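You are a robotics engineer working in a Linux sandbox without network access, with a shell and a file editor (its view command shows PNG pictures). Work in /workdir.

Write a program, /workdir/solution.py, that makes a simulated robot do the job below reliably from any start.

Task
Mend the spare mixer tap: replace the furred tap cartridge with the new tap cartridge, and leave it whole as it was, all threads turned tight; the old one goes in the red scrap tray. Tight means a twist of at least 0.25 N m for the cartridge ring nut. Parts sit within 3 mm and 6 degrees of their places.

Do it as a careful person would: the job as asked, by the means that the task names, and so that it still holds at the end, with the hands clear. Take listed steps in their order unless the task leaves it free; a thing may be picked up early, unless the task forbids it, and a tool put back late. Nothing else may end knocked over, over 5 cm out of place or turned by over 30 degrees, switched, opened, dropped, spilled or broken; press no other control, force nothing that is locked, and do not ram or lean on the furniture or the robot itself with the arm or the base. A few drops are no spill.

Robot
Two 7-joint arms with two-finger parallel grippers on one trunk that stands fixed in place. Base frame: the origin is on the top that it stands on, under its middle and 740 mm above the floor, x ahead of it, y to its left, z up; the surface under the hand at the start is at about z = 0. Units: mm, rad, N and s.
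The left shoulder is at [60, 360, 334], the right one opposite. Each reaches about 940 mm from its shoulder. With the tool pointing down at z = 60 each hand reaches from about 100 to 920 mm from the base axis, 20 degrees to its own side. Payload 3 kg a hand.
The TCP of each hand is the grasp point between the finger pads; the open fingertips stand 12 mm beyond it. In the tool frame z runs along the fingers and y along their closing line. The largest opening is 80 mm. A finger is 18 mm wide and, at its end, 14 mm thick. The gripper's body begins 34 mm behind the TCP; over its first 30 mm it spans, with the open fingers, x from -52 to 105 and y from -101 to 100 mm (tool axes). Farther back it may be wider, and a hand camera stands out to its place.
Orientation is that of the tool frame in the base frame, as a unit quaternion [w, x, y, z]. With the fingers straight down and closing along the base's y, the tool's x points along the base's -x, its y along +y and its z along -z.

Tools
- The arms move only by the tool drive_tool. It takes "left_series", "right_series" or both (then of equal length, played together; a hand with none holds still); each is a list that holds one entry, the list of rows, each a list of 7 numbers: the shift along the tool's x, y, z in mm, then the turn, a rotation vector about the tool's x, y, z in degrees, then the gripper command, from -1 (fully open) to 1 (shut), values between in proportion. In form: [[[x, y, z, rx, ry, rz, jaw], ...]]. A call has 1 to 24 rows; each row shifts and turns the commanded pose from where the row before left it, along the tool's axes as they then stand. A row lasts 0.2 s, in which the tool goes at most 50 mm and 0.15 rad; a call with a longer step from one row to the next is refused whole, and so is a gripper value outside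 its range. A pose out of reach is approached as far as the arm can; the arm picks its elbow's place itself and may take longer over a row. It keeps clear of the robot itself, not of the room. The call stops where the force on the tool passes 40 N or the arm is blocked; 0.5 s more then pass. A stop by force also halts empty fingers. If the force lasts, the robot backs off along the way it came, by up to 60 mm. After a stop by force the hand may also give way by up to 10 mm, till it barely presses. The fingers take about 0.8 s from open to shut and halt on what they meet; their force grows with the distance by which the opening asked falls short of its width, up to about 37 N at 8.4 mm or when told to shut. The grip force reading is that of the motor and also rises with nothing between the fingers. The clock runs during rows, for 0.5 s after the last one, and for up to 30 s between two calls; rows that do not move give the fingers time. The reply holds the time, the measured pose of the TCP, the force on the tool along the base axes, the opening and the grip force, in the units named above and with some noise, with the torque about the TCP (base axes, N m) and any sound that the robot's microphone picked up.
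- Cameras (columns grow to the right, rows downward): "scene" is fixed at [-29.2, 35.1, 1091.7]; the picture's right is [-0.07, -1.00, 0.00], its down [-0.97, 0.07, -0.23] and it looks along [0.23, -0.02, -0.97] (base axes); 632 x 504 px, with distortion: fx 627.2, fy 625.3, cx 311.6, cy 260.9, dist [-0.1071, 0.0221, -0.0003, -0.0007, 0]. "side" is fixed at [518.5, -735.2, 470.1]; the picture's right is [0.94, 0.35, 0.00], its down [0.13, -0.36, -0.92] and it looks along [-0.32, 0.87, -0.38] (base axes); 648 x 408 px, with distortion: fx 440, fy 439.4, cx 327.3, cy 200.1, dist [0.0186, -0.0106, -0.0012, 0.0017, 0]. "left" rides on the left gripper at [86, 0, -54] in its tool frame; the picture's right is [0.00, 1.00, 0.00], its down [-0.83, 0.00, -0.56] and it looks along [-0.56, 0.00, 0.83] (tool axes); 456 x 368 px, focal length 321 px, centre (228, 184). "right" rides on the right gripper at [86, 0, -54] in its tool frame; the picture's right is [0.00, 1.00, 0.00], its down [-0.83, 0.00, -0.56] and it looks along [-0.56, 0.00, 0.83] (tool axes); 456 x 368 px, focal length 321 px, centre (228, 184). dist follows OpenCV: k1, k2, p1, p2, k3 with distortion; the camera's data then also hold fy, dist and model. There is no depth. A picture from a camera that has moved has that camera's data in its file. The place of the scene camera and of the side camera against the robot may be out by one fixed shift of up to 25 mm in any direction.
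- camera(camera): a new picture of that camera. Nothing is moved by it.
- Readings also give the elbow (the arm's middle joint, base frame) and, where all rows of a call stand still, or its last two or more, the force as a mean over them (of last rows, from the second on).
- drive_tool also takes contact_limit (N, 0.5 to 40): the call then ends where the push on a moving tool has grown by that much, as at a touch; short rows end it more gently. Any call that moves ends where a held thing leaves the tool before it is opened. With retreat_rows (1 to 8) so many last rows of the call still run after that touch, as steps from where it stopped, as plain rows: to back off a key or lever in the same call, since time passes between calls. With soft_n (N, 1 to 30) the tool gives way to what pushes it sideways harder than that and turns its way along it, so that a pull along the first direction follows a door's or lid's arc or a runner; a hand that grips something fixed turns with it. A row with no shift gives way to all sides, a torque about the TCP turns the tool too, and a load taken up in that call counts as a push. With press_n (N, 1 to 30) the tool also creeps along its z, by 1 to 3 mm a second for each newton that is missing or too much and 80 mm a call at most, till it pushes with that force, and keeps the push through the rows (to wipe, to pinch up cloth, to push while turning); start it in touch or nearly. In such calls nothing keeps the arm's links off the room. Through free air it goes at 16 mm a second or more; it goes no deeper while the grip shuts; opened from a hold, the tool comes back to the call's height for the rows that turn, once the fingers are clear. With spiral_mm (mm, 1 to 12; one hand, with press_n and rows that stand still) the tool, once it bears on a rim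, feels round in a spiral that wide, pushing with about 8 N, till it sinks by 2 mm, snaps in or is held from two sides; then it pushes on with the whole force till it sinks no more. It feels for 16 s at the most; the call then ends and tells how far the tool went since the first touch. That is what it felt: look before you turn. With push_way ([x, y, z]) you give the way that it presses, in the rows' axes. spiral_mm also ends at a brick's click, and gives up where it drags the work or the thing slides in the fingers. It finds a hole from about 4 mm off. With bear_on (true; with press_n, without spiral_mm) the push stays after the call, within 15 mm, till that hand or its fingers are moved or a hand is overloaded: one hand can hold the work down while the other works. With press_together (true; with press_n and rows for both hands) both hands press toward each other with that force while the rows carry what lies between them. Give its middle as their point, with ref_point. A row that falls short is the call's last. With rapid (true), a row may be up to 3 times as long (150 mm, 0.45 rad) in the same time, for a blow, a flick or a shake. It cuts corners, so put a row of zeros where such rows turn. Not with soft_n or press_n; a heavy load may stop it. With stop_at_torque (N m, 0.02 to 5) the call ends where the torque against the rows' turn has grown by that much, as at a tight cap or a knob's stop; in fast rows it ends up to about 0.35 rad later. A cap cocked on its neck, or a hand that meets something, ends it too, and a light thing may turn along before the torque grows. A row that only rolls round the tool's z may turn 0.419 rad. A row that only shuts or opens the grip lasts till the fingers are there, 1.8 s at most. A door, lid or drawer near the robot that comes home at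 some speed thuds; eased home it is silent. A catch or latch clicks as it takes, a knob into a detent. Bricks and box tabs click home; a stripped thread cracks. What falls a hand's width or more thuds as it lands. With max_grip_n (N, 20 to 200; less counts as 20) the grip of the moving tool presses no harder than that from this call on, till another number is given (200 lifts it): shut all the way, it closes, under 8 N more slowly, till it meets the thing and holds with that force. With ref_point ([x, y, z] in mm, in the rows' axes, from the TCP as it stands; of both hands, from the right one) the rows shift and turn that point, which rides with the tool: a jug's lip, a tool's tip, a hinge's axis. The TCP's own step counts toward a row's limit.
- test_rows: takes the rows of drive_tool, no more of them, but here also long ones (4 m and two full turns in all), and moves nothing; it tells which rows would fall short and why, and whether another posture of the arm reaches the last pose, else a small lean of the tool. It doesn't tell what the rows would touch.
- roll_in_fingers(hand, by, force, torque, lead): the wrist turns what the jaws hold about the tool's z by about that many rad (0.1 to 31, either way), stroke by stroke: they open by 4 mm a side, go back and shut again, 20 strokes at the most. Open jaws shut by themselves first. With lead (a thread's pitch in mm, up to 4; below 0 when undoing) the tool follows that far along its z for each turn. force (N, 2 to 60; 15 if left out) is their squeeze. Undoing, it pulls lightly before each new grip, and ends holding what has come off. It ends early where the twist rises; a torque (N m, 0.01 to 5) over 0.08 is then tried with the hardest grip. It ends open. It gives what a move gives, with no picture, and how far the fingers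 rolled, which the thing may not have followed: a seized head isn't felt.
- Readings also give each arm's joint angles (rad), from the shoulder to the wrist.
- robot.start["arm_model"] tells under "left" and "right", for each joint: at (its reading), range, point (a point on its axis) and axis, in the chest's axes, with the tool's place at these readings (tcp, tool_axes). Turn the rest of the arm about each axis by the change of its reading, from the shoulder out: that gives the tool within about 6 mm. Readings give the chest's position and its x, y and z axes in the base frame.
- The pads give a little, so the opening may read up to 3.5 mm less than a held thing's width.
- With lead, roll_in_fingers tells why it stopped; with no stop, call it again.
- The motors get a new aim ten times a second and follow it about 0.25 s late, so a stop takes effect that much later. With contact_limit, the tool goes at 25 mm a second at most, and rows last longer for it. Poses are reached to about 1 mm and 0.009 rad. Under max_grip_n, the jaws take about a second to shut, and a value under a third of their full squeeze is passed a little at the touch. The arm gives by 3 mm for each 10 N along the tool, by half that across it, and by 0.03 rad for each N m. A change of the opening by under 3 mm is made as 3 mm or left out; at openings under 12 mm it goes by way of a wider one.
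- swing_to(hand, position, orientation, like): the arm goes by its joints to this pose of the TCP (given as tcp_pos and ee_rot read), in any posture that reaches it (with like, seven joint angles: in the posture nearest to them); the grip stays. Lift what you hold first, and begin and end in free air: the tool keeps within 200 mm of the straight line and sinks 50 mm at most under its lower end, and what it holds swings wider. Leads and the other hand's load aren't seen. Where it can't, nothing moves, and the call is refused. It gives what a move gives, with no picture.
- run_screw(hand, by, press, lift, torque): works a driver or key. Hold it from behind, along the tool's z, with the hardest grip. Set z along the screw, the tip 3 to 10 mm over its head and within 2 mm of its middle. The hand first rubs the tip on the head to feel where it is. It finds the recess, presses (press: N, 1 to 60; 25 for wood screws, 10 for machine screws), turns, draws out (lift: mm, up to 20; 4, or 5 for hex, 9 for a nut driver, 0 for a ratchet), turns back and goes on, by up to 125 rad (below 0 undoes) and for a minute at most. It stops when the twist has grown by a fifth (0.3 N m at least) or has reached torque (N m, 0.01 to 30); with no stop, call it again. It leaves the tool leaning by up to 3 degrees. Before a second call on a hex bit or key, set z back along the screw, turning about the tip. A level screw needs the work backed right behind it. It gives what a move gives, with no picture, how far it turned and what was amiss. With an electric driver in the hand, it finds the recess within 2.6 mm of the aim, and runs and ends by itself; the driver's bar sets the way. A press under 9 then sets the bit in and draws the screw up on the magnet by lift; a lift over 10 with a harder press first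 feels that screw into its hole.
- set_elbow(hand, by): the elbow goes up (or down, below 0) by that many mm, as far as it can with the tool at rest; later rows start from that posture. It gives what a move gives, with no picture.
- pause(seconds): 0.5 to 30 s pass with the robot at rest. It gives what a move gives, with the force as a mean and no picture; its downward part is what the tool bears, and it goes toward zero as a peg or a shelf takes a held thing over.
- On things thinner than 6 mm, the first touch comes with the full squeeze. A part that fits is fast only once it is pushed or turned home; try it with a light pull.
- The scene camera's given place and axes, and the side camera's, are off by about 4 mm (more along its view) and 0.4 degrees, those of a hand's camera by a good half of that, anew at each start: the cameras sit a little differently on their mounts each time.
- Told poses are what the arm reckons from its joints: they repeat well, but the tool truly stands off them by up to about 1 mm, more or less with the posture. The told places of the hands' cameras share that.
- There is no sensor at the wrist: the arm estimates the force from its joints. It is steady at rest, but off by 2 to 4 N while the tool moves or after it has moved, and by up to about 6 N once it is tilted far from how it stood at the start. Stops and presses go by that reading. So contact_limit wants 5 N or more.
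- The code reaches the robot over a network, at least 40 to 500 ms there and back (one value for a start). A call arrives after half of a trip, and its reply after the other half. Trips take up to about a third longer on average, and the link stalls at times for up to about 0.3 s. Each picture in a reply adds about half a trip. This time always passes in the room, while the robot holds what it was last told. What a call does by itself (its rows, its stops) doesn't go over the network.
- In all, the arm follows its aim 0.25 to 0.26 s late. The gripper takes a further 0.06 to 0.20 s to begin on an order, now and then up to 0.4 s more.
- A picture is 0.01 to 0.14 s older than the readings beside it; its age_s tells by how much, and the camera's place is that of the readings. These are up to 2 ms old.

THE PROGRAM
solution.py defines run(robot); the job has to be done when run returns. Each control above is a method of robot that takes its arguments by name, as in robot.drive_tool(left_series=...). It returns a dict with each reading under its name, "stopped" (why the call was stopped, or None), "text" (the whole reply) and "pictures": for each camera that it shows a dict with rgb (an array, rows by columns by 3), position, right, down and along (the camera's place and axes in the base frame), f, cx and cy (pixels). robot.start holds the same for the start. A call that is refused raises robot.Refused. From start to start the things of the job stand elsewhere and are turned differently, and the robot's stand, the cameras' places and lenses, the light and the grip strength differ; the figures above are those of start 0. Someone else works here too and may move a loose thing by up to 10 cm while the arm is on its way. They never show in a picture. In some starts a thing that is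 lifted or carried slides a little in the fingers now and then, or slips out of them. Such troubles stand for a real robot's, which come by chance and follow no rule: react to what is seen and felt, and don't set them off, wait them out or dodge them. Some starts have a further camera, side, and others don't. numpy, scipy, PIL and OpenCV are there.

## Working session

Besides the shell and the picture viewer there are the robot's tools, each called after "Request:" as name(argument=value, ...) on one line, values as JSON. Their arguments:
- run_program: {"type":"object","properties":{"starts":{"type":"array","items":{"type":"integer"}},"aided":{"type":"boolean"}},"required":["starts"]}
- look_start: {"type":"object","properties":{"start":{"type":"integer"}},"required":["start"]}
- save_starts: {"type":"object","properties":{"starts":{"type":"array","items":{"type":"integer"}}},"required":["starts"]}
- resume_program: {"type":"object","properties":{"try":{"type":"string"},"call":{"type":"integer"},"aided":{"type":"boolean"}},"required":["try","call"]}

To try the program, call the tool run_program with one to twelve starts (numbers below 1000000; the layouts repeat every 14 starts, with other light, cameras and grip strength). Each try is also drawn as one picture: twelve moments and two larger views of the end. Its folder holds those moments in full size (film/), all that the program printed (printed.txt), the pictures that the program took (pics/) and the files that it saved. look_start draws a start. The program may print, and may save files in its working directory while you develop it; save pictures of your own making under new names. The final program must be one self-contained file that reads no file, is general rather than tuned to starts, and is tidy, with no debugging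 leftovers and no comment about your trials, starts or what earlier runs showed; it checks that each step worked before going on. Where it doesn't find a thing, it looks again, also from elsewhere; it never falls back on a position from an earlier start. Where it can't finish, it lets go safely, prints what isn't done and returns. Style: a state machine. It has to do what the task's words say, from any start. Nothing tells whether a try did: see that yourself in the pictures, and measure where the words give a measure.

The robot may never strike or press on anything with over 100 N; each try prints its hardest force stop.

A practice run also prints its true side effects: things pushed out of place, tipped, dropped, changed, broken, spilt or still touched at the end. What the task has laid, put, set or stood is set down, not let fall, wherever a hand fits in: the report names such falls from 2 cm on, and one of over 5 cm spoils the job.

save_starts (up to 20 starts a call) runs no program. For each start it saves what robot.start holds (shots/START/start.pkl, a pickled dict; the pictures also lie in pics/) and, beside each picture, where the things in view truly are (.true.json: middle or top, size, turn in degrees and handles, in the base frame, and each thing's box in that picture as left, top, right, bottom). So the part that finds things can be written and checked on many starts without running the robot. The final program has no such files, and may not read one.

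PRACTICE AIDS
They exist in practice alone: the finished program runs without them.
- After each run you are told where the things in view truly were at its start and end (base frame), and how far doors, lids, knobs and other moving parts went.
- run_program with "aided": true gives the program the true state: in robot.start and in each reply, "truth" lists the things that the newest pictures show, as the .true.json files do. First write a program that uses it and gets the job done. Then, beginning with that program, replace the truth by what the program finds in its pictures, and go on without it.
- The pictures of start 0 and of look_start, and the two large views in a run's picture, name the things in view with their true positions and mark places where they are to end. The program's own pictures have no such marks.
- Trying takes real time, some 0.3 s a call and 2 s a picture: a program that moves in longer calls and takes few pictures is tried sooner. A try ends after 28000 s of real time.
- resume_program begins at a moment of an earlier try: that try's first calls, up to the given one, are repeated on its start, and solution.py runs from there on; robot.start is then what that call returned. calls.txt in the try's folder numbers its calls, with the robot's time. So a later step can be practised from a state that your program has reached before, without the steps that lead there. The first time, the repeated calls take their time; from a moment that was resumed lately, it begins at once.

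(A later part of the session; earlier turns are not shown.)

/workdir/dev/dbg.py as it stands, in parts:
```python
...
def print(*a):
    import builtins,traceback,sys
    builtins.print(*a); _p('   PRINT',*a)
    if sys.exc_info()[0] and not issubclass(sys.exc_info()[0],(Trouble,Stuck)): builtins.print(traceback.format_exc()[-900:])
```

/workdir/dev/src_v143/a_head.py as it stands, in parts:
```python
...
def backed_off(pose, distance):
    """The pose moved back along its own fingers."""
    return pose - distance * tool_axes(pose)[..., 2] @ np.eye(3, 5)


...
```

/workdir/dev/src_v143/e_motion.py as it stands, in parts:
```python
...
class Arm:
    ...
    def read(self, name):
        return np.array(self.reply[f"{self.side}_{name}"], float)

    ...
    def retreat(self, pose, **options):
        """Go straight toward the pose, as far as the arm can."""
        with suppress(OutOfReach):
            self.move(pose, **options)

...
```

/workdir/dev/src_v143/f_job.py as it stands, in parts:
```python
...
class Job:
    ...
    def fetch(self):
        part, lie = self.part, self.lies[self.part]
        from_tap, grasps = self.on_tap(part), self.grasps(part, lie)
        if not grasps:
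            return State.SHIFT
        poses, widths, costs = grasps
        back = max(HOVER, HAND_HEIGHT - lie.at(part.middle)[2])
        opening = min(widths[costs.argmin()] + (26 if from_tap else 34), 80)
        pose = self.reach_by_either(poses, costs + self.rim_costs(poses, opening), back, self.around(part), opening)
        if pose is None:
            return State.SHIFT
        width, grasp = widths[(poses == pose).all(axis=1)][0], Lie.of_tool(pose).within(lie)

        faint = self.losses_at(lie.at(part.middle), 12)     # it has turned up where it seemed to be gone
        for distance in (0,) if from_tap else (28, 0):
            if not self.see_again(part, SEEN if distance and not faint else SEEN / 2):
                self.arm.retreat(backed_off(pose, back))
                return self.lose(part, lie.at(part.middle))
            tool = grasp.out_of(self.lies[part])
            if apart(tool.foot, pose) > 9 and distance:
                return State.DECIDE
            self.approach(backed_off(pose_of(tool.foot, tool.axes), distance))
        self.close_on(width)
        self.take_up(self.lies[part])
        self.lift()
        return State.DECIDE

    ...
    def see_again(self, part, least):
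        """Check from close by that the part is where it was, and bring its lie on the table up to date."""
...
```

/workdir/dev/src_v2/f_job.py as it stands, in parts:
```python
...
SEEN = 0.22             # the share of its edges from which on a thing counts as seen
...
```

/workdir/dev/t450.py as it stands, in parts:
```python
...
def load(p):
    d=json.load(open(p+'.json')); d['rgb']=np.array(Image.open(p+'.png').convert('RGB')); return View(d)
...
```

```bash
cd /workdir && cat dev/src/e_motion.py
```

```text
# ------------------------------------------------------------------------------------ motion

LAYERS = np.linspace(0, 275, 16)    # whatever is large and has not been seen past counts as this high
MARGIN = 22.0                       # by so much a large thing may be mapped too big
STIFFNESS = 2.3                     # N for each mm that the hand is held back along its fingers
MAST = [((0, 0, 0), (0, 0, 60), 45), ((-60, 0, 92), (50, 0, 92), 33), ((-10, 0, 100), (-190, 0, 1000), 24)]

# The hand in the tool's axes: balls (x, y, z, radius), corners (x, z), and points of the fingers from their pads.
FINGERTIP = 12.3
HAND = np.array([(x, y, z, 27) for x in (-24, 8) for y in (-76, -38, 0, 38, 76) for z in (-60, -85)]
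                + [(86, 0, -54, 22), (55, 0, -72, 16), (-46, 0, -48, 8)]
                + [(0, 0, z, 54) for z in (-130, -175, -220)], float)
TIP_CORNERS = np.array([(-9, FINGERTIP), (9, FINGERTIP)])
BODY_CORNERS = np.array([(-52, -44.5), (96, -49), (-52, -130)])
FINGERS = np.array(list(product((-9.5, 0, 9.5), (-22, -12, -1.5, 1.5, 12, 22), np.arange(13, -35, -4.0))))
CAMERA, CAMERA_AIM = np.array([86.0, 0.0, -54.0]), np.array([-0.62, 0.0, 0.78])
NO_LOAD = np.zeros((0, 4))
PARKING_YAWS = np.arange(0, 360, 20.0)

# Balls along the forearm: how far back from the wrist, how far inward, and their radius.
FOREARM = np.array([(0, 0, 56), (0, 78, 54), (75, 80, 45), (145, 50, 48), (215, 0, 58)], float)


def hang(corners, pitch):
    """How far the lowest of these corners of the hand is under the TCP."""
    pitch = np.radians(pitch)
    return (np.stack([np.sin(pitch), np.cos(pitch)], axis=-1) @ corners.T).max(axis=-1)


def least_height(pitch):
    """How low over a level surface the TCP may go."""
    return max(hang(TIP_CORNERS, pitch), hang(BODY_CORNERS, pitch) + 4.5)


def straddles(pose, width, part, lie):
    """Tell whether the fingers, at this pose and so wide apart, are clear of the part."""
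    fingers = lie.local(Lie.of_tool(pose).at(FINGERS + np.sign(FINGERS) * [0, width / 2, 0]))
    return not any(solid.holds(fingers).any() for solid in part.solids)


class Block:
    """An upright box with rounded corners; with no half length and half width, a cylinder."""

    def __init__(self, place, height, radius, heading=0.0, half=(0.0, 0.0)):
        self.middle, self.height, self.radius = point(place, 0), height, radius
        self.axes, self.half = level(heading + np.array([0.0, 90.0])), np.array(half, float)

    def corners(self):
        ways = level(np.arange(15, 360, 30.0))
        rim = self.middle + (np.sign(ways @ self.axes.T) * self.half) @ self.axes + self.radius * ways
        return np.vstack([rim, rim + self.height * UP])

    def distance(self, points):
        aside = np.linalg.norm(np.maximum(abs((points - self.middle) @ self.axes.T) - self.half, 0), axis=-1)
        return np.hypot(np.maximum(aside - self.radius, 0), np.maximum(points[..., 2] - self.height, 0))


class Room:
    """What the hands must keep clear of."""

    def __init__(self):
        self.to_wall = np.zeros(GRID.shape[:2])
        self.to_clutter = np.zeros((len(LAYERS), *GRID.shape[:2]))
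        self.blind = False      # whether something is mapped only because no view shows the table there
        self.things = {}        # name: blocks
        self.arms = []

    def columns(self):
        return MAST + [(point(arm.shoulder, 0), point(arm.shoulder, z), radius)
                       for arm in self.arms for z, radius in ((70, 82), (334, 60))]

    def map(self, overhead, close, small):
        """Map the large things and the walls. Space is free where a view shows the table through it."""
        def shows_table(view, z=0.0):
            return ndimage.binary_erosion(view.from_above(view.table, GRID + z * UP) > 0.5, iterations=1 + int(z / 100))

        def around(place, radius):
            return apart(GRID, place) < radius

        bare = np.any([shows_table(view) for view in close], axis=0)
        blocked = overhead[0].from_above(overhead[0].blocked, GRID) > 0.5
        seen = np.any([shows_table(view) for view in overhead] + [bare & blocked], axis=0)
        hidden = [(overhead[0].on_level(overhead[0].project(point(arm.shoulder, z)), 0), 110 + z / 6)
                  for arm in self.arms for z in range(0, 420, 30)]
        free = np.any([seen, GRID[..., 0] < 0] + [around(*patch) for patch in small + hidden], axis=0)
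        solid = cv2.morphologyEx((~free).astype(np.uint8), cv2.MORPH_CLOSE, disc(3))
        large = cv2.dilate(cv2.morphologyEx(solid, cv2.MORPH_OPEN, disc(90 / CELL)), disc(44 / CELL)) & solid
        footing = cv2.morphologyEx(large & ~bare, cv2.MORPH_OPEN, disc(9))
        large = ndimage.binary_propagation(footing, mask=large)     # with no footing, it was only hidden from above
        self.blind = (large & blocked & around(np.zeros(2), 450)).sum() * CELL ** 2 > 100 ** 2
        empty = [np.any([~large] + [shows_table(view, z) for view in overhead + close], axis=0) for z in LAYERS]
        self.to_clutter = ndimage.distance_transform_edt(empty, sampling=(LAYERS[1], CELL, CELL))

        for view in close:
            seen |= shows_table(view) & around(view.origin, 1.3 * view.origin[2])
        inside = cv2.morphologyEx(seen.astype(np.uint8), cv2.MORPH_OPEN, disc(6)).astype(bool)
        for arm in self.arms:
            inside |= around(arm.shoulder, 170) | around(arm.home, 140)
        hull = cv2.convexHull(np.argwhere(inside)[:, ::-1].astype(np.int32))
        self.to_wall = ndimage.distance_transform_edt(cv2.fillConvexPoly(np.zeros_like(solid), hull, 1)) * CELL - 20

    def clearance(self, centres, radii, mover=None, ignore=()):
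        """How far each of these balls is from the nearest obstacle, the table apart."""
        z = centres[..., 2]
        cells = np.array([z / LAYERS[1], *np.moveaxis((centres - GRID[0, 0])[..., :2] / CELL, -1, 0)])
        gap = np.hypot(ndimage.map_coordinates(self.to_clutter, cells, order=1, mode="nearest"),
                       np.maximum(z - LAYERS[-1], 0)) + MARGIN * ("margin" in ignore)
        gap = np.minimum(gap, ndimage.map_coordinates(self.to_wall, cells[1:], order=1, mode="nearest"))
        for name, blocks in self.things.items():
            for block in () if name in ignore else blocks:
                gap = np.minimum(gap, block.distance(centres))
        limbs = [limb for arm in self.arms if arm is not mover and "arms" not in ignore for limb in arm.limbs()]
        for a, b, radius in () if "robot" in ignore else self.columns() + limbs:
            gap = np.minimum(gap, distance_to_segment(centres, np.array(a, float), np.array(b, float)) - radius)
        return gap - radii


class Arm:
    """One arm: its reach, its way round obstacles, and the calls that move it."""

    UPPER, FORE, WRIST_BACK, WRIST_ASIDE = 326.6, 392.8, 207.0, 88.0
    SPAN = (196.0, 702.0)       # least and greatest distance from the shoulder to the wrist
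    ROOMY, TIGHT = 16.0, 3.0    # the clearance wanted on the way, and the least at a grasp

    def __init__(self, robot, side, room):
        self.robot, self.side, self.room = robot, side, room
        self.reply = robot.start
        self.shoulder = np.array([60.0, 360.0 if side == "left" else -360.0, 334.0])
        self.twist_middle = 45.0 if side == "right" else -45.0
        self.pose = np.zeros(5)                     # the commanded pose
        self.pose = self.home = self.measured()
        self.way_back = None                        # where its sweep out of the way began
        self.opening = 80.0                         # the commanded opening
        self.load = NO_LOAD                         # balls round the held part, in the tool's axes
        self.grip = 0.0                             # the opening at which that part is held
        self.latched = False                        # whether the last catch that it heard snapped in, or popped out
        self.barred = []                            # poses at which it has fallen short or met something
        self.mount = np.zeros(6)                    # the error of the hand camera's told place
        room.arms.append(self)

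    # Readings.

    def call(self, control, **arguments):
        self.reply = getattr(self.robot, control)(**arguments)
        for sound in re.findall(r"\b(?:snap|pop)\b", self.reply["text"]):
            self.latched = sound == "snap"

    def read(self, name):
        return np.array(self.reply[f"{self.side}_{name}"], float)

    def tool(self):
        return Lie(self.read("tcp_pos"), Rotation.from_quat(np.roll(self.read("ee_rot"), -1)).as_matrix())

    def measured(self):
        pose = pose_of(self.read("tcp_pos"), self.tool().axes)
        pose[3] = self.pose[3] + wrap(pose[3] - self.pose[3])
        return pose

    def force(self):
        return self.read("mean force" if f"{self.side}_mean force" in self.reply else "wrist_force")

    def look(self):
        return View(self.robot.camera(camera=self.side)["pictures"][self.side]).correct(self.mount)

    # The arm's shape, reckoned for the posture with the elbow up.

    def polar(self, pose):
        """Bearing and distance from the shoulder, height, twist of the wrist, and pitch."""
        away = pose[..., :3] - self.shoulder
        twist = wrap(pose[..., 3] - bearing(away) - self.twist_middle) + self.twist_middle
        return np.stack([bearing(away), np.hypot(away[..., 0], away[..., 1]), pose[..., 2], twist, pose[..., 4]], -1)

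    def unpolar(self, polar):
        place = self.shoulder + level(polar[..., 0]) * polar[..., 1:2]
        return np.stack([place[..., 0], place[..., 1], polar[..., 2], polar[..., 0] + polar[..., 3], polar[..., 4]], -1)

    def joints(self, poses):
        """The elbow, the wrist, and the margin of reach at these poses."""
        fingers = tool_axes(poses)[..., 2]
        flange = poses[..., :3] - self.WRIST_BACK * fingers
        across = level(bearing(flange - self.shoulder) + 90)
        aside = unit(np.cross(fingers, across))
        wrist = flange - self.WRIST_ASIDE * aside
        span = np.linalg.norm(wrist - self.shoulder, axis=-1, keepdims=True)
        toward = (wrist - self.shoulder) / span
        along = (self.UPPER ** 2 - self.FORE ** 2 + span ** 2) / (2 * span)
        upward = unit(UP - toward * toward[..., 2:])
        elbow = self.shoulder + along * toward + np.sqrt(np.maximum(self.UPPER ** 2 - along ** 2, 0)) * upward
        polar = self.polar(poses)
        forearm = unit(wrist - elbow)
        bend = np.degrees(np.arctan2((forearm * aside).sum(axis=-1), (forearm * fingers).sum(axis=-1)))
        skew = np.degrees(np.arcsin(abs((fingers * across).sum(axis=-1))))
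        margins = [span[..., 0] - self.SPAN[0], self.SPAN[1] - span[..., 0],
                   1.5 * (bend + 19), 3 * (30 + np.clip(bend, 0, 45) / 3 - skew),
                   150 - abs(polar[..., 3] - self.twist_middle), 156 - abs(polar[..., 0])]
        return elbow, wrist, np.min(margins, axis=0)

    def posture(self, pose):
        """The joint angles of the posture with the elbow up, near enough to choose it by."""
        elbow, wrist, _ = self.joints(pose)
        turn = bearing(wrist - self.shoulder)
        upper, fore, fingers = (np.degrees(np.arctan2(limb @ level(turn), limb[2])) for limb in
                                (elbow - self.shoulder, wrist - elbow, tool_axes(pose)[:, 2]))
        upper, fore, mirror = upper - 14.6, fore % 360 + 12.1, np.sign(self.twist_middle)
        twist = self.polar(pose)[3] + wrap(self.polar(pose)[0] - turn)
        return np.radians([mirror * turn, upper, 0, fore - upper, 0, wrap(fingers - fore), -mirror * twist])

    def limbs(self):
        elbow, wrist, _ = self.joints(self.pose)
        across, axes = level(self.polar(self.pose)[0] + 90), tool_axes(self.pose)
        palm = self.pose[:3] - 60 * axes[:, 2]
        return [(self.shoulder - 70 * across, self.shoulder + 70 * across, 52), (self.shoulder, elbow, 62),
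                (elbow, wrist, 70), (wrist, palm, 70), (palm - 70 * axes[:, 1], palm + 70 * axes[:, 1], 60)]

    def clearance(self, poses, ignore=(), opening=None):
        """The clearance of the hand, its load and the forearm at each pose; below 0 if out of reach."""
        half = (self.opening if opening is None else opening) / 2
        fingers = [(0, sign * (half + out), z, radius) for sign in (-1, 1)
                   for out, z, radius in ((8, 2, 11), (11, -12, 13), (14, -26, 15))]
        balls = np.vstack([HAND, fingers, self.load])
        elbow, wrist, reach = self.joints(poses)
        centres = poses[..., None, :3] + balls[:, :3] @ np.swapaxes(tool_axes(poses), -1, -2)
        inward = level(bearing(wrist - self.shoulder) + 2 * self.twist_middle)
        forearm = wrist[..., None, :] + FOREARM[:, :2] @ np.stack([unit(elbow - wrist), inward], axis=-2)
        gaps = self.room.clearance(np.concatenate([centres, forearm], axis=-2), np.r_[balls[:, 3], FOREARM[:, 2]],
                                   self, ignore)
        over_table = poses[..., 2] - hang(BODY_CORNERS, poses[..., 4])
        return np.where(reach < 0, reach - 100, np.minimum(gaps.min(axis=-1), over_table))

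    # Planning.

    def cost(self, poses, back, ignore=(), opening=None):
        """What speaks against each pose, come to from so far back: little room, a folded arm, a twisted wrist."""
        way = np.stack([backed_off(poses, distance) for distance in np.linspace(0, back, 3 if back else 1)])
        room = self.clearance(way, ignore, opening).min(axis=0)
        strain = np.maximum(30 - self.joints(poses)[2], 0) + abs(self.polar(poses)[..., 3]) / 20
        for pose in self.barred:
            strain += 50 * (apart(poses, pose) + abs(wrap(poses[..., 3:] - pose[3:])).sum(axis=-1) < 70)
        return np.where(room > self.TIGHT, strain - np.minimum(room, 40) / 2 - np.minimum(room, 15) + 35, np.inf)

    def routes(self, goal):
        """Free ways to the goal, the lowest first; each is a list of legs, each an array of poses."""
        a, b = self.polar(self.pose), self.polar(goal)
        ends = self.clearance(np.array([self.pose, goal]))
        wanted = min(self.ROOMY, ends.min() - 1)
        share = np.linspace(0, 1, 21)[:, None]
        early, late = np.clip(2.5 * share, 0, 1), np.clip(2.5 * share - 1.5, 0, 1)
        turns = [(share, share), (early, early), (late, late)]
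        if abs(a[4] - b[4]) > 20:
            turns += [(early, late), (late, early)]
        low, high = sorted((a[2], b[2]))
        rises = (0, 25, 55, 90, 140, 200, 270, 340, -90, -180)
        heights = [None] + [high + rise for rise in rises if high + rise >= low]
        for height, bulge, turn in product(heights, (0, 60, -60, 140, -140), turns):
            across = a + (b - a) * np.hstack([share, share, share, *turn])
            across[:, 1] += bulge * np.sin(np.pi * share[:, 0])
            if height is not None:
                across[:, 2] = height
            legs = [np.linspace(a, across[0], 9), across, np.linspace(across[-1], b, 9)]
            legs = [self.unpolar(leg) for leg in legs if np.ptp(leg, axis=0).max() > 0.01]
            way = np.vstack([goal, *legs])
            away = np.minimum(*(np.linalg.norm((way - end)[:, :3], axis=1) for end in (self.pose, goal)))
            if (self.clearance(way) >= np.maximum(wanted, np.minimum(away / 8 - 8, 7))).all():
                yield legs

    def series(self, poses, openings=None):
        poses = np.vstack([self.pose, poses])
        axes = tool_axes(poses)
        shifts = np.einsum("nij,ni->nj", axes[:-1], np.diff(poses[:, :3], axis=0))
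        turns = Rotation.from_matrix(np.swapaxes(axes[:-1], 1, 2) @ axes[1:]).as_rotvec(degrees=True)
        grips = 1 - np.array(openings or [self.opening] * len(shifts)) / 40
        return {f"{self.side}_series": [np.c_[shifts, turns, grips].tolist()]}

    def can_follow(self, poses):
        return not self.robot.test_rows(**self.series(poses)).get(f"{self.side} hand would fall short")

    def can_turn(self, start, end):
        """Tell whether the hand, now above the start, could turn to its yaw, go down to it and turn on to the end."""
        above = raised(start, self.pose[2] - start[2])
        turn = self.polar(start)[3] - self.polar(self.pose)[3]
        return self.can_follow([*np.linspace(above - [0, 0, 0, turn, 0], above, 4), *np.linspace(start, end, 4)])

    # Moving.

    def drive(self, poses, openings=None, **options):
        """Play these poses, one a row. Tells whether the call was stopped by a touch or a twist."""
        for first in range(0, len(poses), 24):
            batch = np.array(poses[first:first + 24])
            self.call("drive_tool", **self.series(batch, openings), **options)
            stopped = self.reply["stopped"] or ""
            short = "as far as the arm can" in self.reply["text"] or "arm near" in stopped
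            self.pose = batch[-1]
            if stopped or short:
                self.pose = raised(self.measured(), -self.force()[2] / STIFFNESS)
            if len(self.load) and self.read("opening") < self.grip - 3:
                raise Trouble("the part has slipped")
            if short or (stopped and not options) or "left the tool" in stopped:
                self.barred.append(batch[-1])
                kind = OutOfReach if short else Trouble
                raise kind(f"the {self.side} arm was stopped: {stopped or 'out of reach'}")
            if stopped:
                return True
        return False

    def steps(self, leg, step):
        """The leg cut into rows."""
        leg = np.vstack([self.pose, leg])
        leg[:, 3] = np.unwrap(leg[:, 3], period=360)
        change = np.diff(leg, axis=0)
        cost = np.maximum(np.linalg.norm(change[:, :3], axis=1) / step, np.hypot(change[:, 3], change[:, 4]) / 8)
        clock = np.r_[0, np.cumsum(cost + 1e-6)]
        ticks = np.linspace(0, clock[-1], int(np.ceil(clock[-1])) + 1)[1:]
        return np.stack([np.interp(ticks, clock, column) for column in leg.T], axis=1)

    def move(self, pose, step=20.0, rest=0, **options):
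        """Go straight to the pose, and rest there for so many rows."""
        return self.drive([*self.steps([pose], step)] + [pose] * rest, **options)

    def retreat(self, pose, **options):
        """Go straight toward the pose, as far as the arm can."""
        with suppress(OutOfReach):
            self.move(pose, **options)

    def travel(self, goal, then=()):
        """Go round the obstacles to the goal, if the arm can do that and then go on as told."""
        for _, legs in zip(range(5), self.routes(goal)):
            corners = [pose for leg in legs for pose in (leg[2::2] if len(leg) > 9 else leg[-1:])]
            if self.can_follow(corners + list(then) or [goal]):
                try:
                    for leg in legs:
                        self.drive(self.steps(leg, 25.0 if len(self.load) else 40.0))
                except OutOfReach:
                    return False
                return True
        return False

    def reach(self, poses, costs, back, onward=0.0):
        """Go and wait so far behind the best of these poses that the arm can go on to; return that pose."""
        poses = [poses[index] for index in np.argsort(costs)[:20] if np.isfinite(costs[index])]
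        for _ in range(3):
            self.raise_elbow()
            for pose in poses:
                if self.travel(backed_off(pose, back), [raised(pose, onward)]):
                    self.raise_elbow()
                    self.settle()
                    return pose
            if not poses or not self.make_room():
                break
        return None

    def make_room(self):
        """If the hand is hemmed in, go to a pose close by from which it can rise more freely."""
        shifts, share = (0, -50, 50), np.linspace(0, 1, 8)[:, None, None]
        changes = np.array(list(product(shifts, shifts, (0, 50), (0, -30, 30), (0, -self.pose[4], -20))))
        poses = self.pose + changes
        way = self.clearance(self.pose + share * changes)
        above = self.clearance(poses + share * np.outer(np.maximum(320 - poses[:, 2], 0), [0, 0, 1, 0, 0]))
        gains = np.minimum(above.min(axis=0), 25) - np.linalg.norm(changes, axis=1) / 20
        gains[way.min(axis=0) < min(way[0, 0], self.ROOMY) - 2] = -np.inf
        for index in np.argsort(-gains)[:10]:
            if gains[index] > gains[0] and self.can_follow([poses[index]]):
                self.move(poses[index], step=10)
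                return True
        return False

    def settle(self, tolerance=1.1):
        """In free air: if the reckoned pose has drifted from the measured one, go to it anew."""
        goal = self.pose
        for _ in range(2):
            error = self.measured() - goal
            if np.linalg.norm(error[:3]) > tolerance or abs(wrap(error[3:])).max() > 0.9:
                self.pose = self.measured()
                self.move(goal, rest=1)

    def jaws(self, *openings):
        """Take the fingers through these openings, one a row, and return the opening that they reach."""
        openings = np.clip(openings + openings[-1:], 0, 80).tolist()
        self.opening = openings[-1]
        self.drive([self.pose] * len(openings), openings)
        return float(self.read("opening"))

    def slacken(self):
        """Ease the squeeze before letting go, since opening from a hard grip can jolt the arm."""
        width = float(self.read("opening"))
        if self.opening == 0 and width > 16:
            self.jaws(width - 3, width - 3)

    def lower(self, pose):
        """Go down to the pose, the last of the way slowly, and stop at a touch."""
        near = raised(pose, np.clip(self.pose[2] - pose[2], 0, 9))
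        rows = [*self.steps([near], 4), *np.linspace(near, pose, 6)[1:], pose, pose]
        self.drive(rows, contact_limit=9)

    def press(self, force, depth):
        """Push straight down with up to this force, but no more than so deep, or till a catch snaps in."""
        z = floor = self.measured()[2]
        while (push := self.force()[2]) < force - 2 and z > floor - depth and not self.latched:
            self.move(raised(self.pose, -min(0.7 * (force - push) + 1, 9) / STIFFNESS), step=2, rest=3)
            sunk, z = z - self.measured()[2], self.measured()[2]
            if sunk < 0.4 and self.force()[2] < push + 1:
                break
        self.ease()

    def ease(self):
        """Take the push off what the hand bears on, without pulling at it."""
        z = self.measured()[2]
        for _ in range(3):
            if self.force()[2] > 6 and self.measured()[2] < z + 1:
                self.move(raised(self.pose, (self.force()[2] - 3) / STIFFNESS / 1.5), step=4, rest=2)
        self.pose = raised(self.measured(), -max(self.force()[2], 0) / STIFFNESS / 1.5)

    def feel_in(self):
        """Bear on a rim and feel round in a spiral, till what the hand holds sinks home."""
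        self.drive([self.pose] * 3, press_n=12, spiral_mm=4)
        self.pose = self.measured()

    def roll(self, **options):
        """Let the wrist screw on what the fingers hold. Tells whether the twist rose to the torque asked."""
        wrist = self.read("joint angles")[6]
        self.call("roll_in_fingers", hand=self.side, **options)
        turned = np.degrees(self.read("joint angles")[6] - wrist)
        self.pose = self.pose - [0, 0, 0, np.sign(self.twist_middle) * turned, 0]
        self.pose, self.opening = self.measured(), float(self.read("opening"))
        return "torque asked" in (self.reply["stopped"] or "")

    def untwist(self):
        """In free air: get back into the usual posture, if the wrist has been wound out of it."""
        self.raise_elbow()
        if abs(self.read("joint angles") - self.posture(self.pose)).max() > 0.8:
            if self.travel(raised(self.pose, max(330 - self.pose[2], 0))):
                self.swing(self.pose)

    def raise_elbow(self):
        rise = self.joints(self.pose)[0][2] - self.read("elbow")[2]
        if rise > 6:
            self.call("set_elbow", hand=self.side, by=float(rise + 10))

    def swing(self, pose):
        """Go to a pose in free air by the joints, into the posture with the elbow up."""
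        turn = np.roll(Rotation.from_matrix(tool_axes(pose)).as_quat(), 1)
        try:
            self.call("swing_to", hand=self.side, position=pose[:3].tolist(), orientation=turn.tolist(),
                      like=self.posture(pose).tolist())
        except self.robot.Refused:
            return
        self.pose = pose
        if self.reply["stopped"]:
            raise Stuck(f"the {self.side} arm has met something: {self.reply['stopped']}")

    def aloft(self, turn):
        """The high pose in which the arm points this way; behind the robot it stretches its elbow away."""
        distance = np.interp(np.abs(turn), (70, 110), (420, 490))
        return self.unpolar(np.stack(np.broadcast_arrays(turn, distance, 430.0, 0.0, 0.0), axis=-1))

    def sweep(self, turn):
        """Sweep round the shoulder till the arm points this way: slowly and by feel, as it may be unseen."""
        start = self.polar(self.pose)
        for end in np.linspace(start[0], turn, int(abs(turn - start[0]) // 50) + 2)[1:]:
            touched, arc = True, self.aloft(np.linspace(self.polar(self.pose)[0], end, 9))
            with suppress(OutOfReach):
                touched = self.drive(self.steps(arc[1:], 40.0), contact_limit=14)
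            if touched:
                self.move(self.aloft(self.polar(self.pose)[0] - 8 * np.sign(turn - start[0])))
            self.swing(self.pose)
            if touched:
                return


class Hold(NamedTuple):
    """A part in the fingers, with its lie in the tool's axes."""
    part: Part
    lie: Lie

    @property
    def upright_pitch(self):
        """The pitch at which the part would be upright."""
        return wrap(20 - np.degrees(np.arctan2(self.lie.axes[0, 2], -self.lie.axes[2, 2]))) - 20

    def pose_for(self, place, z, yaw, pitch=None):
        """The pose that has the part over the place, its lowest point at z; upright, if no pitch is given."""
        pose = pose_at(place, z, yaw, self.upright_pitch if pitch is None else pitch)
        lie = self.lie.out_of(Lie((0, 0, 0), tool_axes(pose)))
        pose[:3] -= point(lie.at(self.part.middle) if lie.tilt > 8 else lie.foot, self.part.lowest(lie))
        return pose

    def fall(self, pitch):
        """How far over a surface the part still is when the hand, at this pitch, can go no lower."""
        return max(least_height(pitch) - 1 - self.pose_for((0, 0), 0, 0, pitch)[2], 0)

    def poses_down(self, pitch):
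        """The poses at this pitch that put the part down at the origin, one for each of the PARKING_YAWS."""
        return [self.pose_for((0, 0), self.fall(pitch), yaw, pitch) for yaw in PARKING_YAWS]

    def best_pitch(self):
        """The pitch for putting the part down on its foot or else on its side, and what speaks against it."""
        def cost(pitch):
            tilt = abs(pitch - self.upright_pitch)
            steady = tilt < self.part.tipping or abs(tilt - 90) < 3 and self.part is not NUT
            return (tilt + 1.5 * self.fall(pitch) if steady and self.fall(pitch) < 36 else 200 + abs(pitch) / 10), pitch

        pitches = np.linspace(np.clip(self.upright_pitch, -91, 50), 0, 47 if abs(self.upright_pitch) > 20 else 3)
        return min(map(cost, pitches))[::-1]
```

```bash
cd /workdir && ls runs/143_start476/pics | grep png | sort -n | sed -n 35,100p | tr '\n' ' '; echo; sed -n '/^class Block/,$p' dev/src/d_survey.py; cat dev/t469.py
```

```text
241_right.png 246_right.png 256_right.png 260_right.png 267_right.png 270_right.png 274_right.png 282_right.png 299_right.png 304_right.png 306_right.png 313_right.png 323_right.png 334_right.png 356_left.png 359_left.png 379_right.png 384_right.png 405_left.png 407_left.png 424_right.png 429_right.png 448_left.png 450_left.png 467_right.png 472_right.png 482_right.png 487_scene.png 491_right.png 496_right.png 502_right.png 516_left.png 530_right.png 541_right.png 545_right.png 549_right.png 554_right.png 558_right.png 564_right.png 570_right.png 595_left.png 616_right.png 620_right.png 625_right.png 630_right.png 634_right.png 638_right.png 642_right.png 646_right.png 653_right.png 666_left.png 671_left.png 688_right.png 699_left.png 719_left.png 724_left.png 736_scene.png 743_left.png 762_right.png 768_right.png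 774_right.png 787_left.png 808_left.png 821_scene.png 828_left.png 846_right.png 
import sys; sys.path.insert(0,'dev')
from replay import *
def draw(job,G):
    r=job.room; h=(r.to_clutter==0).sum(axis=0)*G['LAYERS'][1]
    im=cv2.applyColorMap(np.clip(h*0.85,0,255).astype(np.uint8),cv2.COLORMAP_JET); im[h==0]=(90,140,90); im[r.to_wall<=0]//=3
    for name,bl in r.things.items():
        for b in bl:
            c=((b.middle-G['GRID'][0,0])[:2]/4).astype(int); cv2.circle(im,(int(c[1]),int(c[0])),3,(255,255,255),-1)
    return cv2.resize(im[::-1,::-1],None,fx=1.5,fy=1.5,interpolation=0)
if __name__=='__main__':
    ims=[]
    for n in (19,23):
        job,G=replay('140_start469',n); ims.append(draw(job,G))
    cv2.imwrite('/tmp/map469.png',np.hstack(ims))
```

```bash
cd /workdir && python3 - <<'E'
import cv2,json,numpy as np
d='runs/143_start476/pics/'
names=['487_scene','356_left','359_left','379_right','384_right','405_left','407_left']
ims=[]
for n in names:
    im=cv2.imread(d+n+'.png'); j=json.load(open(d+n+'.json')); print(n,{k:j[k] for k in j if k in('position','along')})
    im=cv2.resize(im,(456,368)); cv2.putText(im,n,(5,20),0,0.6,(0,255,255),2); ims.append(im)
ims.append(ims[0]*0)
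cv2.imwrite('/tmp/m.png',np.vstack([np.hstack(ims[:4]),np.hstack(ims[4:])]))
E
```

```text
487_scene {'position': [1.6, 102.2, 1094.7], 'along': [0.1959, -0.0938, -0.9761]}
356_left {'position': [91.2, 48.4, 90.2], 'along': [-0.241, 0.9113, -0.3341]}
359_left {'position': [89.0, 85.4, 38.8], 'along': [-0.3116, 0.8876, -0.3392]}
379_right {'position': [210.0, 156.4, 221.9], 'along': [-0.545, 0.1423, -0.8263]}
384_right {'position': [172.5, 128.4, 135.1], 'along': [-0.6575, 0.376, -0.6529]}
405_left {'position': [91.5, 47.9, 90.6], 'along': [-0.2427, 0.9094, -0.3378]}
407_left {'position': [87.8, 84.7, 38.5], 'along': [-0.3014, 0.8931, -0.334]}
```

View /tmp/m.png

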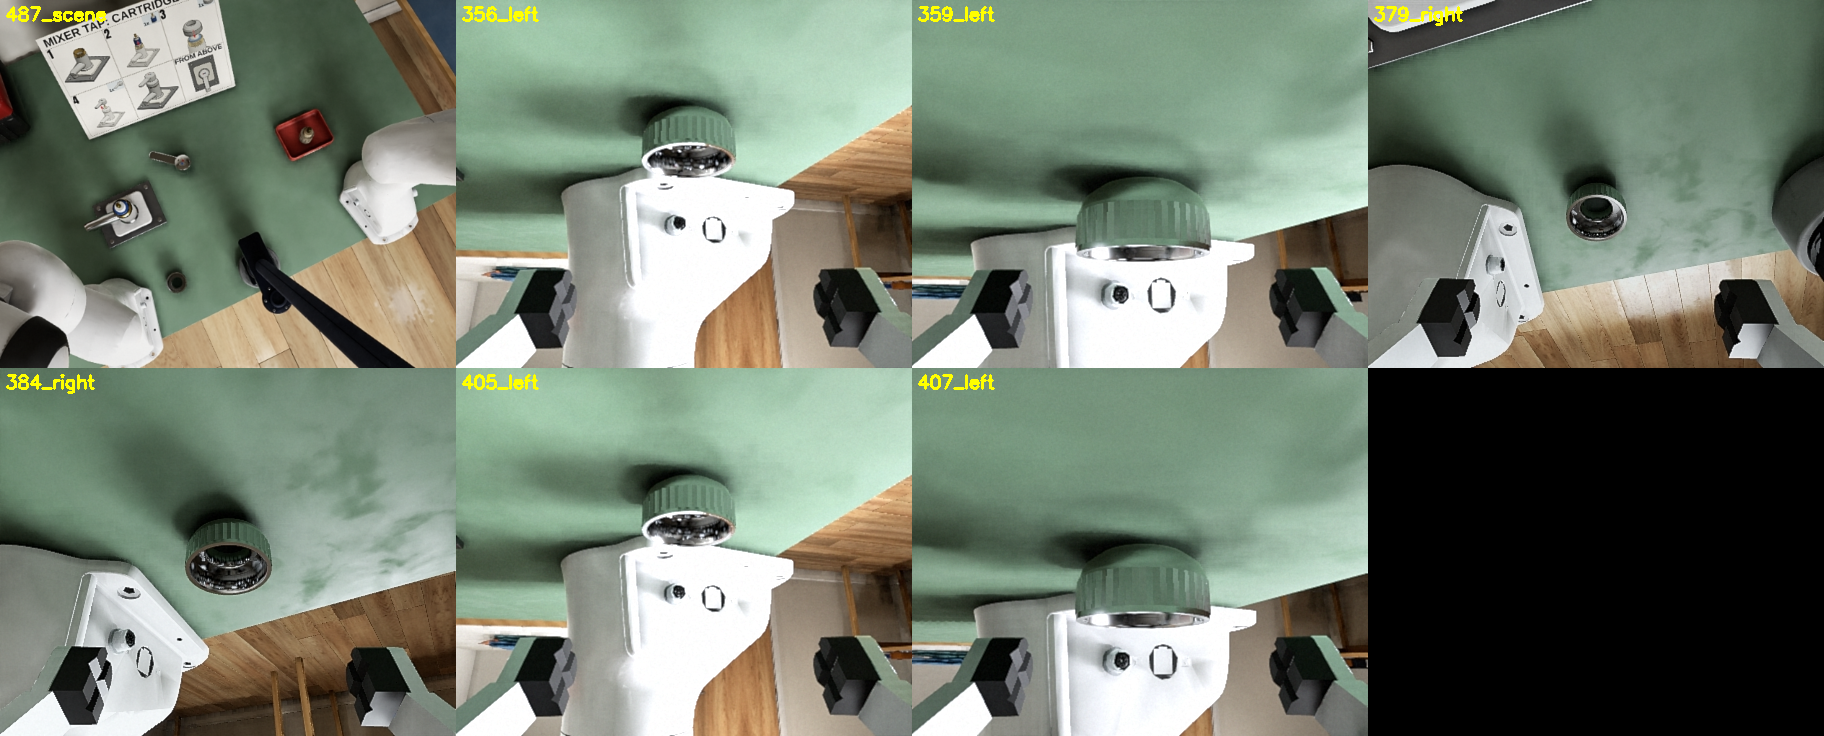

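```bash
cd /workdir && sed -n 470,672p dev/src/f_job.py
```

```text
            self.note(part, Lie.standing(tap.foot, part.seat, tap.heading))

    def place_tray(self, place, heading):
        self.tray = Lie.standing(place, 0, heading)
        self.room.things["tray"] = [Block(place, TRAY_RIM, 12, heading, np.array(TRAY) - 10)]
        self.room.things["tray's rim"] = [
            Block(self.tray.foot + out * level(heading + turn), TRAY_RIM, 0, heading + turn, (0, along))
            for turn, (out, along) in zip((0, 90, 180, 270), (TRAY, TRAY[::-1]) * 2)]

    # Seeing.

    def overhead(self):
        view = View(self.robot.camera(camera="scene")["pictures"]["scene"])
        view.origin = view.told_origin + self.scene_shift
        return view

    def spot_layout(self):
        """Take from the pictures so far where the things roughly are, and map the room round them."""
        def first(spot):
            return next((found for found in map(spot, self.overheads + self.close_views) if found is not None), None)

        tap, tray, blue = None if self.measured else first(spot_tap), first(spot_tray), first(spot_blue)
        if tap is not None:
            self.tap = Lie.standing(tap)
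            self.room.things["tap"] = [Block(tap, 150, 125)]
            self.arms.sort(key=lambda arm: abs(apart(tap, arm.shoulder) - 500))
        if tray is not None:
            self.place_tray(*tray)
        if blue is not None:
            self.note(NEW, Lie.standing(blue))
        self.map_room()

    def see_past(self, arm):
        """Take one more picture from above; first the arm moves aside, if it hides the tap's surroundings."""
        poses = arm.aloft(np.sign(arm.shoulder[1]) * np.arange(30.0, -70, -10))
        forearm = np.linspace(*arm.joints(poses)[:2], 8)
        gaps = distance_to_segment(forearm, self.tap.foot, self.overheads[0].origin).min(axis=0)
        if gaps[0] < 150:
            arm.reach(poses, arm.cost(poses, 0) - gaps, 0)
        self.overheads.append(self.overhead())
        self.spot_layout()

    def map_room(self):
        small = [(thing.foot, half[0] + 10) for thing, half in ((self.tap, PLATE), (self.tray, TRAY)) if thing]
        self.room.map(self.overheads, self.close_views, small)

    def make_out_tap(self, rough):
        """The tap's lie and the close view that shows it: from above its rough place, or else from beside that."""
        arm = self.worker
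        back = level(bearing(arm.pose[:3] - rough))
        for aside in (0, 35, 70):
            poses = np.vstack([poses_over(rough + aside * back, z, np.arange(0, 360, 15.0)) for z in (235, 335)])
            while (pose := arm.reach(poses, arm.cost(poses, 0) + poses[:, 2], 0)) is not None:
                view = arm.look()
                found = fit(assembly([LEVER, NUT, OLD]), search_tap(view, rough).lie, [view], (5, 5, 3, 0, 0, 5))
                if found.share > 0.3 and pose[2] < LAYERS[-1]:
                    return found.lie, view
                poses = poses[(poses[:, 2] != pose[2]) | (abs(wrap(poses[:, 3] - pose[3])) > 25)]
                self.close_views.append(view)
                self.map_room()
        raise Stuck("the tap cannot be made out from close by")

    def see_tap(self, view):
        """Where this picture shows the tap; seen from the pose of the work, it shares that pose's errors."""
        found = fit(assembly(filter(self.on_tap, self.lies)), self.tap, [view], (0.7, 0.7, 0.7, 0, 0, 0))
        return found.lie if found.share > SEEN else self.tap

    def see_on_tap(self, part, view):
        """The part's lie on the tap, or None if this picture looks more like the tap without it."""
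        tap = self.see_tap(view)
        if part is LEVER:
            lies = [Lie.standing(tap.foot, part.seat + rise, turn) for rise in (0, 6) for turn in range(0, 360, 6)]
            lever = search(part.solids, lies, view, 0, (1, 1, 3, 0, 0, 5)).lie
            tap = Lie.standing(tap.foot, tap.foot[2], lever.heading)
        rest = assembly(other for other in self.lies if other is not part and self.on_tap(other))
        heights = part.seat + np.arange(-2, 13, 0.5)
        gains = [Outline(rest + [solid.lifted(z) for solid in part.solids], tap, view).gain(tap) for z in heights]
        if max(gains) - Outline(rest, tap, view).gain(tap) < (-20 if part is NUT else 60):
            return None
        return Lie.standing(tap.foot, heights[np.argmax(gains)], tap.heading)

    def see_again(self, part, least):
        """Check from close by that the part is where it was, and bring its lie on the table up to date."""
        view = self.arm.look()
        if self.on_tap(part):
            return self.see_on_tap(part, view) is not None
        found = search(part.solids, [self.lies[part]], view, 14, FLAT)
        if found.share > SEEN:
            self.note(part, found.lie)
        return found.share > least

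    def see_held(self, view):
        """Measure how the part lies in the fingers now: it may have slid down or swung."""
        tool, long = self.arm.tool(), self.part in (OLD, NEW)
        leeway = (0.7 * long, 2, 4, 0, 3 * long, 0)
        guesses = [self.hold.lie.nudged(np.array([*tool.axes[2] * -slide, 0, swing, 0]))
                   for slide, swing in [(0, 0), (3.5, 0), (7, 0), (12, 0)] + [(0, 7), (0, -7)] * long]
        fits = [fit(self.part.solids, guess.out_of(tool), [view], leeway, tool) for guess in guesses]
        found = max(fits, key=lambda found: found.gain * (1.12 if found is fits[0] else 1))
        if found.share > (0.15 if abs(self.hold.upright_pitch) < 30 else 0.28):
            self.take_up(found.lie)

    def check_seat(self, part, z):
        """Tell whether a picture shows the part on the tap at this height, and facing the tap's way."""
        lie = self.see_on_tap(part, self.arm.look())
        return lie is not None and abs(lie.foot[2] - z) < 3 and abs(wrap(lie.heading - self.tap.heading)) < 4

    def shows_in_tray(self, view):
        """Tell whether this picture shows something of the old cartridge's size amid the tray's red."""
        points = GRID + 0.7 * TRAY_RIM * UP
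        red = (view.from_above(view.red, points) > 0.5) & (apart(GRID, self.tray.foot) < 190)
        if not red.any():
            return False
        inside = cv2.fillConvexPoly(np.zeros(red.shape, np.uint8), cv2.convexHull(max(blobs(red), key=len)), 1)
        other = cv2.erode(inside, disc(2)) & (view.from_above(~view.red & ~view.table, points) > 0.5)
        return cv2.morphologyEx(other, cv2.MORPH_OPEN, disc(2)).any()

    def find_tray(self):
        """The tray is not where it was: look for it from above. Returns its middle and heading."""
        self.put_away(self.arm)
        found = spot_tray(self.overhead())
        self.bring_out(self.arm)
        if found is None:
            raise Trouble("the scrap tray is not to be seen")
        return found

    def look_at(self, place, distance, unlike=None):
        """A hand's picture of a place from this far, if possible from another side than a given view; or None."""
        target = point(place, 110 if self.measured and apart(place, self.tap.foot) < 30 else 15)
        yaws, pitches, farther = np.array(list(product(np.arange(0, 360, 15.0), (0, -15, -30, 15), (0, 100)))).T
        poses = np.c_[np.tile(target, (len(yaws), 1)), yaws, pitches]
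        poses[:, :3] -= tool_axes(poses) @ CAMERA + (distance + farther[:, None]) * (tool_axes(poses) @ CAMERA_AIM)
        poses[:, 2] = np.maximum(poses[:, 2], HAND_HEIGHT)
        costs = abs(pitches + 5) / 3 + farther / 3
        if unlike:
            costs += np.maximum(75 - abs(wrap(poses[:, 3] - bearing(target - unlike.origin))), 0) / 2
        return None if self.reach_by_either(poses, costs, 0, [], 80.0) is None else self.arm.look()

    def places_to_search(self, last):
        """Where a part was last, then what has changed as seen from above, then all over the table."""
        yield last
        for arm in self.arms:
            self.put_away(arm)
        spots = self.strange_spots(self.overhead(), last, 900, self.overheads[0])
        yield from sorted(spots, key=lambda spot: apart(spot, last))[:6]
        places = GRID[45::45, 10::45].reshape(-1, 3)
        places = places[self.room.clearance(places, 0.0, self.arm, self.room.things) > 0]
        yield from places[np.argsort(apart(places, last))][:20]

    def strange_spots(self, view, near, span, before=None):
        """Places where this picture shows something small that is not known, or that an earlier one did not show."""
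        def in_sight(spot):
            ray = spot + 20 * UP + np.arange(0, 400, 8)[:, None] * unit(view.origin - spot)
            looker = None if before else self.arm
            return self.room.clearance(ray[ray[:, 2] < view.origin[2]], 0.0, looker, self.room.things).min() > -10

        blocks = [block for name, blocks in self.room.things.items() for block in blocks
                  if name not in ("unseen", "tray") and (block.height > 20 or not before)]
        known = view.covered(block.corners() for block in blocks) | (view.unchanged(before) if before else False)
        return list(filter(in_sight, spot_loose(view, known, near, span)))

    def surface(self, place):
        """The height of what a thing at this place rests on."""
        for thing, half, z in ((self.tap, PLINTH, 18.0), (self.tap, PLATE, 6.5), (self.tray, TRAY, TRAY_FLOOR)):
            if (abs(thing.local(point(place, 0))[:2]) < half).all():
                return z
        return 0.0

    def unexplained(self, view):
        """This view without the edges of the tap and of the other parts."""
        others = view.covered(lie.at(solid.places) for part, lie in self.lies.items() for solid in part.solids)
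        return view.without(ndimage.binary_dilation(others), self.tap.at(Outline(TAP, self.tap, view).places))

    def losses_at(self, places, span):
        """How often the present part has been lost within this span of each place."""
        return sum(apart(places, place) < span for part, place in self.losses if part is self.part)

    def guesses(self, part, view, place):
        """The lies that this picture suggests for the part round the place, the likeliest first."""
        spots = self.strange_spots(view, place, 190)
        spots = [spot for spot in spots if view.project(spot)[1] < 0.8 * len(view.rgb)][:5]
        spots += [place] * all(apart(spot, place) > 20 for spot in spots)
        plain = self.unexplained(view)
        fits = [search(part.solids, part.rests(spot, self.surface(spot)), plain, 20, FLAT) for spot in spots]
        lies = [found.lie for found in sorted(fits, key=lambda found: -found.share) if found.share > GLIMPSED]
        lies = [lie for lie in lies if self.losses_at(lie.at(part.middle), 12) < 3][:3]
        seated = self.see_on_tap(part, view) if apart(place, self.tap.foot) < 150 else None
        return [seated] * (seated is not None) + lies

    def confirm(self, part, guess, first):
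        """Look at a guess closely from another side. Returns the part's lie, if both pictures show it."""
        place = guess.at(part.middle)
        second = self.look_at(place, 175, first)
        if second is None:
            return None
        if place[2] > 65:
            return self.see_on_tap(part, second)
        views = [self.unexplained(view) for view in (first, second)]
        self.close_views[10:] = self.close_views[10:][-4:] + views
        found = search(part.solids, part.rests(place, self.surface(place)), views[1], 12, FLAT)
        if self.arm is self.worker:     # only its camera is measured well enough for two views to agree
            flat, free = (best_of(fit(part.solids, lie, views, leeway) for lie in (guess, found.lie))
                          for leeway in (FLAT, FREE))
```

```bash
cd /workdir && cat dev/dbg.py; grep -n "^def \|^class \|^SEEN\|    def " dev/src/c_parts.py dev/src/d_survey.py
```

```text
# ---- dev only
VERBOSE=False
NAMES={LEVER:'mixer lever',NUT:'cartridge ring nut',OLD:'furred tap cartridge',NEW:'new tap cartridge'}
def _p(*a): open('dbg.txt','a').write(' '.join(str(x) for x in a)+'\n')
_fit=fit
def _wrap(name,cls=Job):
    f=getattr(cls,name)
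    def g(s,*a,**k):
        n=s.robot.n; r=f(s,*a,**k)
        ex=''
        if name=='see_held': ex=f'{s.hold.lie.foot} up {s.hold.upright_pitch:.1f}'
        if name=='see_tap': ex=f'{r.foot-s.tap.foot}'
        if name in('see_again','confirm'): l=r if name=='confirm' else s.lies.get(a[0]); ex=f'{a[0].name} {l.foot} h{l.heading:.0f} t{l.tilt:.0f}' if l else ''
        if name=='guesses': ex=str([(f.foot.round().tolist(),round(f.tilt)) for f in r])
        if name=='see_on_tap': ex=f'{r.foot} {r.heading:.1f}' if r else 'none'
        _p('   ',s.robot.n,name,r if isinstance(r,(bool,np.bool_)) else '',ex,f'share {LAST[0].share:.2f}' if cls is Job else ''); return r
    setattr(cls,name,g)
LAST=[Fit(None,0,0)]
def fit(*a,**k):
    LAST[0]=_fit(*a,**k); return LAST[0]
for _n in 'see_held see_on_tap see_again confirm guesses check_seat shows_in_tray'.split(): _wrap(_n)
for _n in 'roll make_room'.split(): _wrap(_n,Arm)
_yw=Job.yaw_window
def _y(s,*a): r=_yw(s,*a); _p('    window',a,np.array(r)); return r
Job.yaw_window=_y
def _state(name):
    f=getattr(Job,name)
    def g(s):
        if name!='decide':
            _p(s.robot.n,f"t{s.robot.last['t']:.0f}",name.upper(),s.part.name if s.part else '',s.arm.side if s.arm else '')
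            try: open(f'job{s.robot.n}.pkl','wb').write(pickle.dumps(dict(state=name,screwed=s.screwed,scrapped=s.scrapped,fitted=[p.name for p in s.fitted]))) if False else None
            except Exception: pass
        return f(s)
    setattr(Job,name,g)
for _s in State:
    if _s is not State.DONE: _state(_s.name.lower())
def run(robot):
    Job(Spy(robot,VERBOSE)).run()
    import resource; _p('PEAK MB',resource.getrusage(0).ru_maxrss//1024,resource.getrlimit(resource.RLIMIT_AS))
_rl=Job.rate_lever_turns
def _r(s): r=_rl(s); _p('    lever turns',r); return r
Job.rate_lever_turns=_r
_bo=best_of
def best_of(f): LAST[0]=_bo(f); return LAST[0]
def print(*a):
    import builtins,traceback,sys
    builtins.print(*a); _p('   PRINT',*a)
    if sys.exc_info()[0] and not issubclass(sys.exc_info()[0],(Trouble,Stuck)): builtins.print(traceback.format_exc()[-900:])
dev/src/c_parts.py:4:SEEN = 0.22             # the share from which on it counts as seen
dev/src/c_parts.py:11:class Lie:
dev/src/c_parts.py:14:    def __init__(self, foot, axes=np.eye(3)):
dev/src/c_parts.py:18:    def standing(cls, place, z=0.0, heading=0.0):
dev/src/c_parts.py:22:    def heading(self):
dev/src/c_parts.py:26:    def tilt(self):
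dev/src/c_parts.py:29:    def at(self, points):
dev/src/c_parts.py:33:    def of_tool(cls, pose):
dev/src/c_parts.py:36:    def local(self, points):
dev/src/c_parts.py:39:    def out_of(self, frame):
dev/src/c_parts.py:43:    def within(self, frame):
dev/src/c_parts.py:46:    def nudged(self, change):
dev/src/c_parts.py:51:class Solid:
dev/src/c_parts.py:56:    def __init__(self, profile, half=(0.0, 0.0), ahead=0.0, slope=0.0):
dev/src/c_parts.py:75:            def swept(flat, aside=0.0):
dev/src/c_parts.py:90:    def lifted(self, height):
dev/src/c_parts.py:95:    def holds(self, points):
dev/src/c_parts.py:102:class Outline:
dev/src/c_parts.py:105:    def __init__(self, solids, lie, view):
dev/src/c_parts.py:124:    def found(self, points, blurred=False):
dev/src/c_parts.py:128:    def match(self, points, blurred=False):
dev/src/c_parts.py:131:    def gain(self, lie):
dev/src/c_parts.py:135:    def share(self, lie):
dev/src/c_parts.py:142:class Fit(NamedTuple):
dev/src/c_parts.py:149:def best_of(fits):
dev/src/c_parts.py:153:def polish(values, outlines_at, cost):
dev/src/c_parts.py:162:def fit(solids, lie, views, leeway, frame=None):
dev/src/c_parts.py:167:    def moved(values):
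dev/src/c_parts.py:172:    def cost(values, outlines, blurred):
dev/src/c_parts.py:182:def search(solids, lies, view, span, leeway):
dev/src/c_parts.py:195:def calibrate(solids, lie, views):
dev/src/c_parts.py:197:    def placed(values):
dev/src/c_parts.py:202:    def cost(values, outlines, blurred):
dev/src/c_parts.py:212:class Part:
dev/src/c_parts.py:215:    def __init__(self, name, solids, seat, grips, balls, tipping, falls):
dev/src/c_parts.py:227:    def lowest(self, lie):
dev/src/c_parts.py:230:    def rests(self, place, z):
dev/src/c_parts.py:264:def assembly(parts):
dev/src/c_parts.py:269:def search_tap(view, place):
dev/src/d_survey.py:10:def rectangle(half, heading, margin=0.0):
dev/src/d_survey.py:18:def spot_tap(view):
dev/src/d_survey.py:26:        def box(half, margin):
dev/src/d_survey.py:29:        def mean(image, area):
dev/src/d_survey.py:40:def spot_tray(view):
dev/src/d_survey.py:57:def spot_tray_again(view, tray):
dev/src/d_survey.py:72:def spot_blue(view):
dev/src/d_survey.py:83:def spot_loose(view, known, near, span):
```

```bash
cd /workdir && python3 - <<'E'
p='dev/src/f_job.py'; s=open(p).read()
old='''            if not self.see_again(part, SEEN if distance and not faint else SEEN / 2):
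                self.arm.retreat(backed_off(pose, back))
'''
new='''            seen = self.see_again(part, SEEN if distance and not faint else SEEN / 2)
            if not seen and (distance or from_tap or not faint):    # from low down, chrome may mirror only the table
                self.arm.retreat(backed_off(pose, back))
'''
assert old in s; open(p,'w').write(s.replace(old,new))
E
dev/build.sh dev/log.py dev/dbg.py
```

```text
2162 solution.py
```

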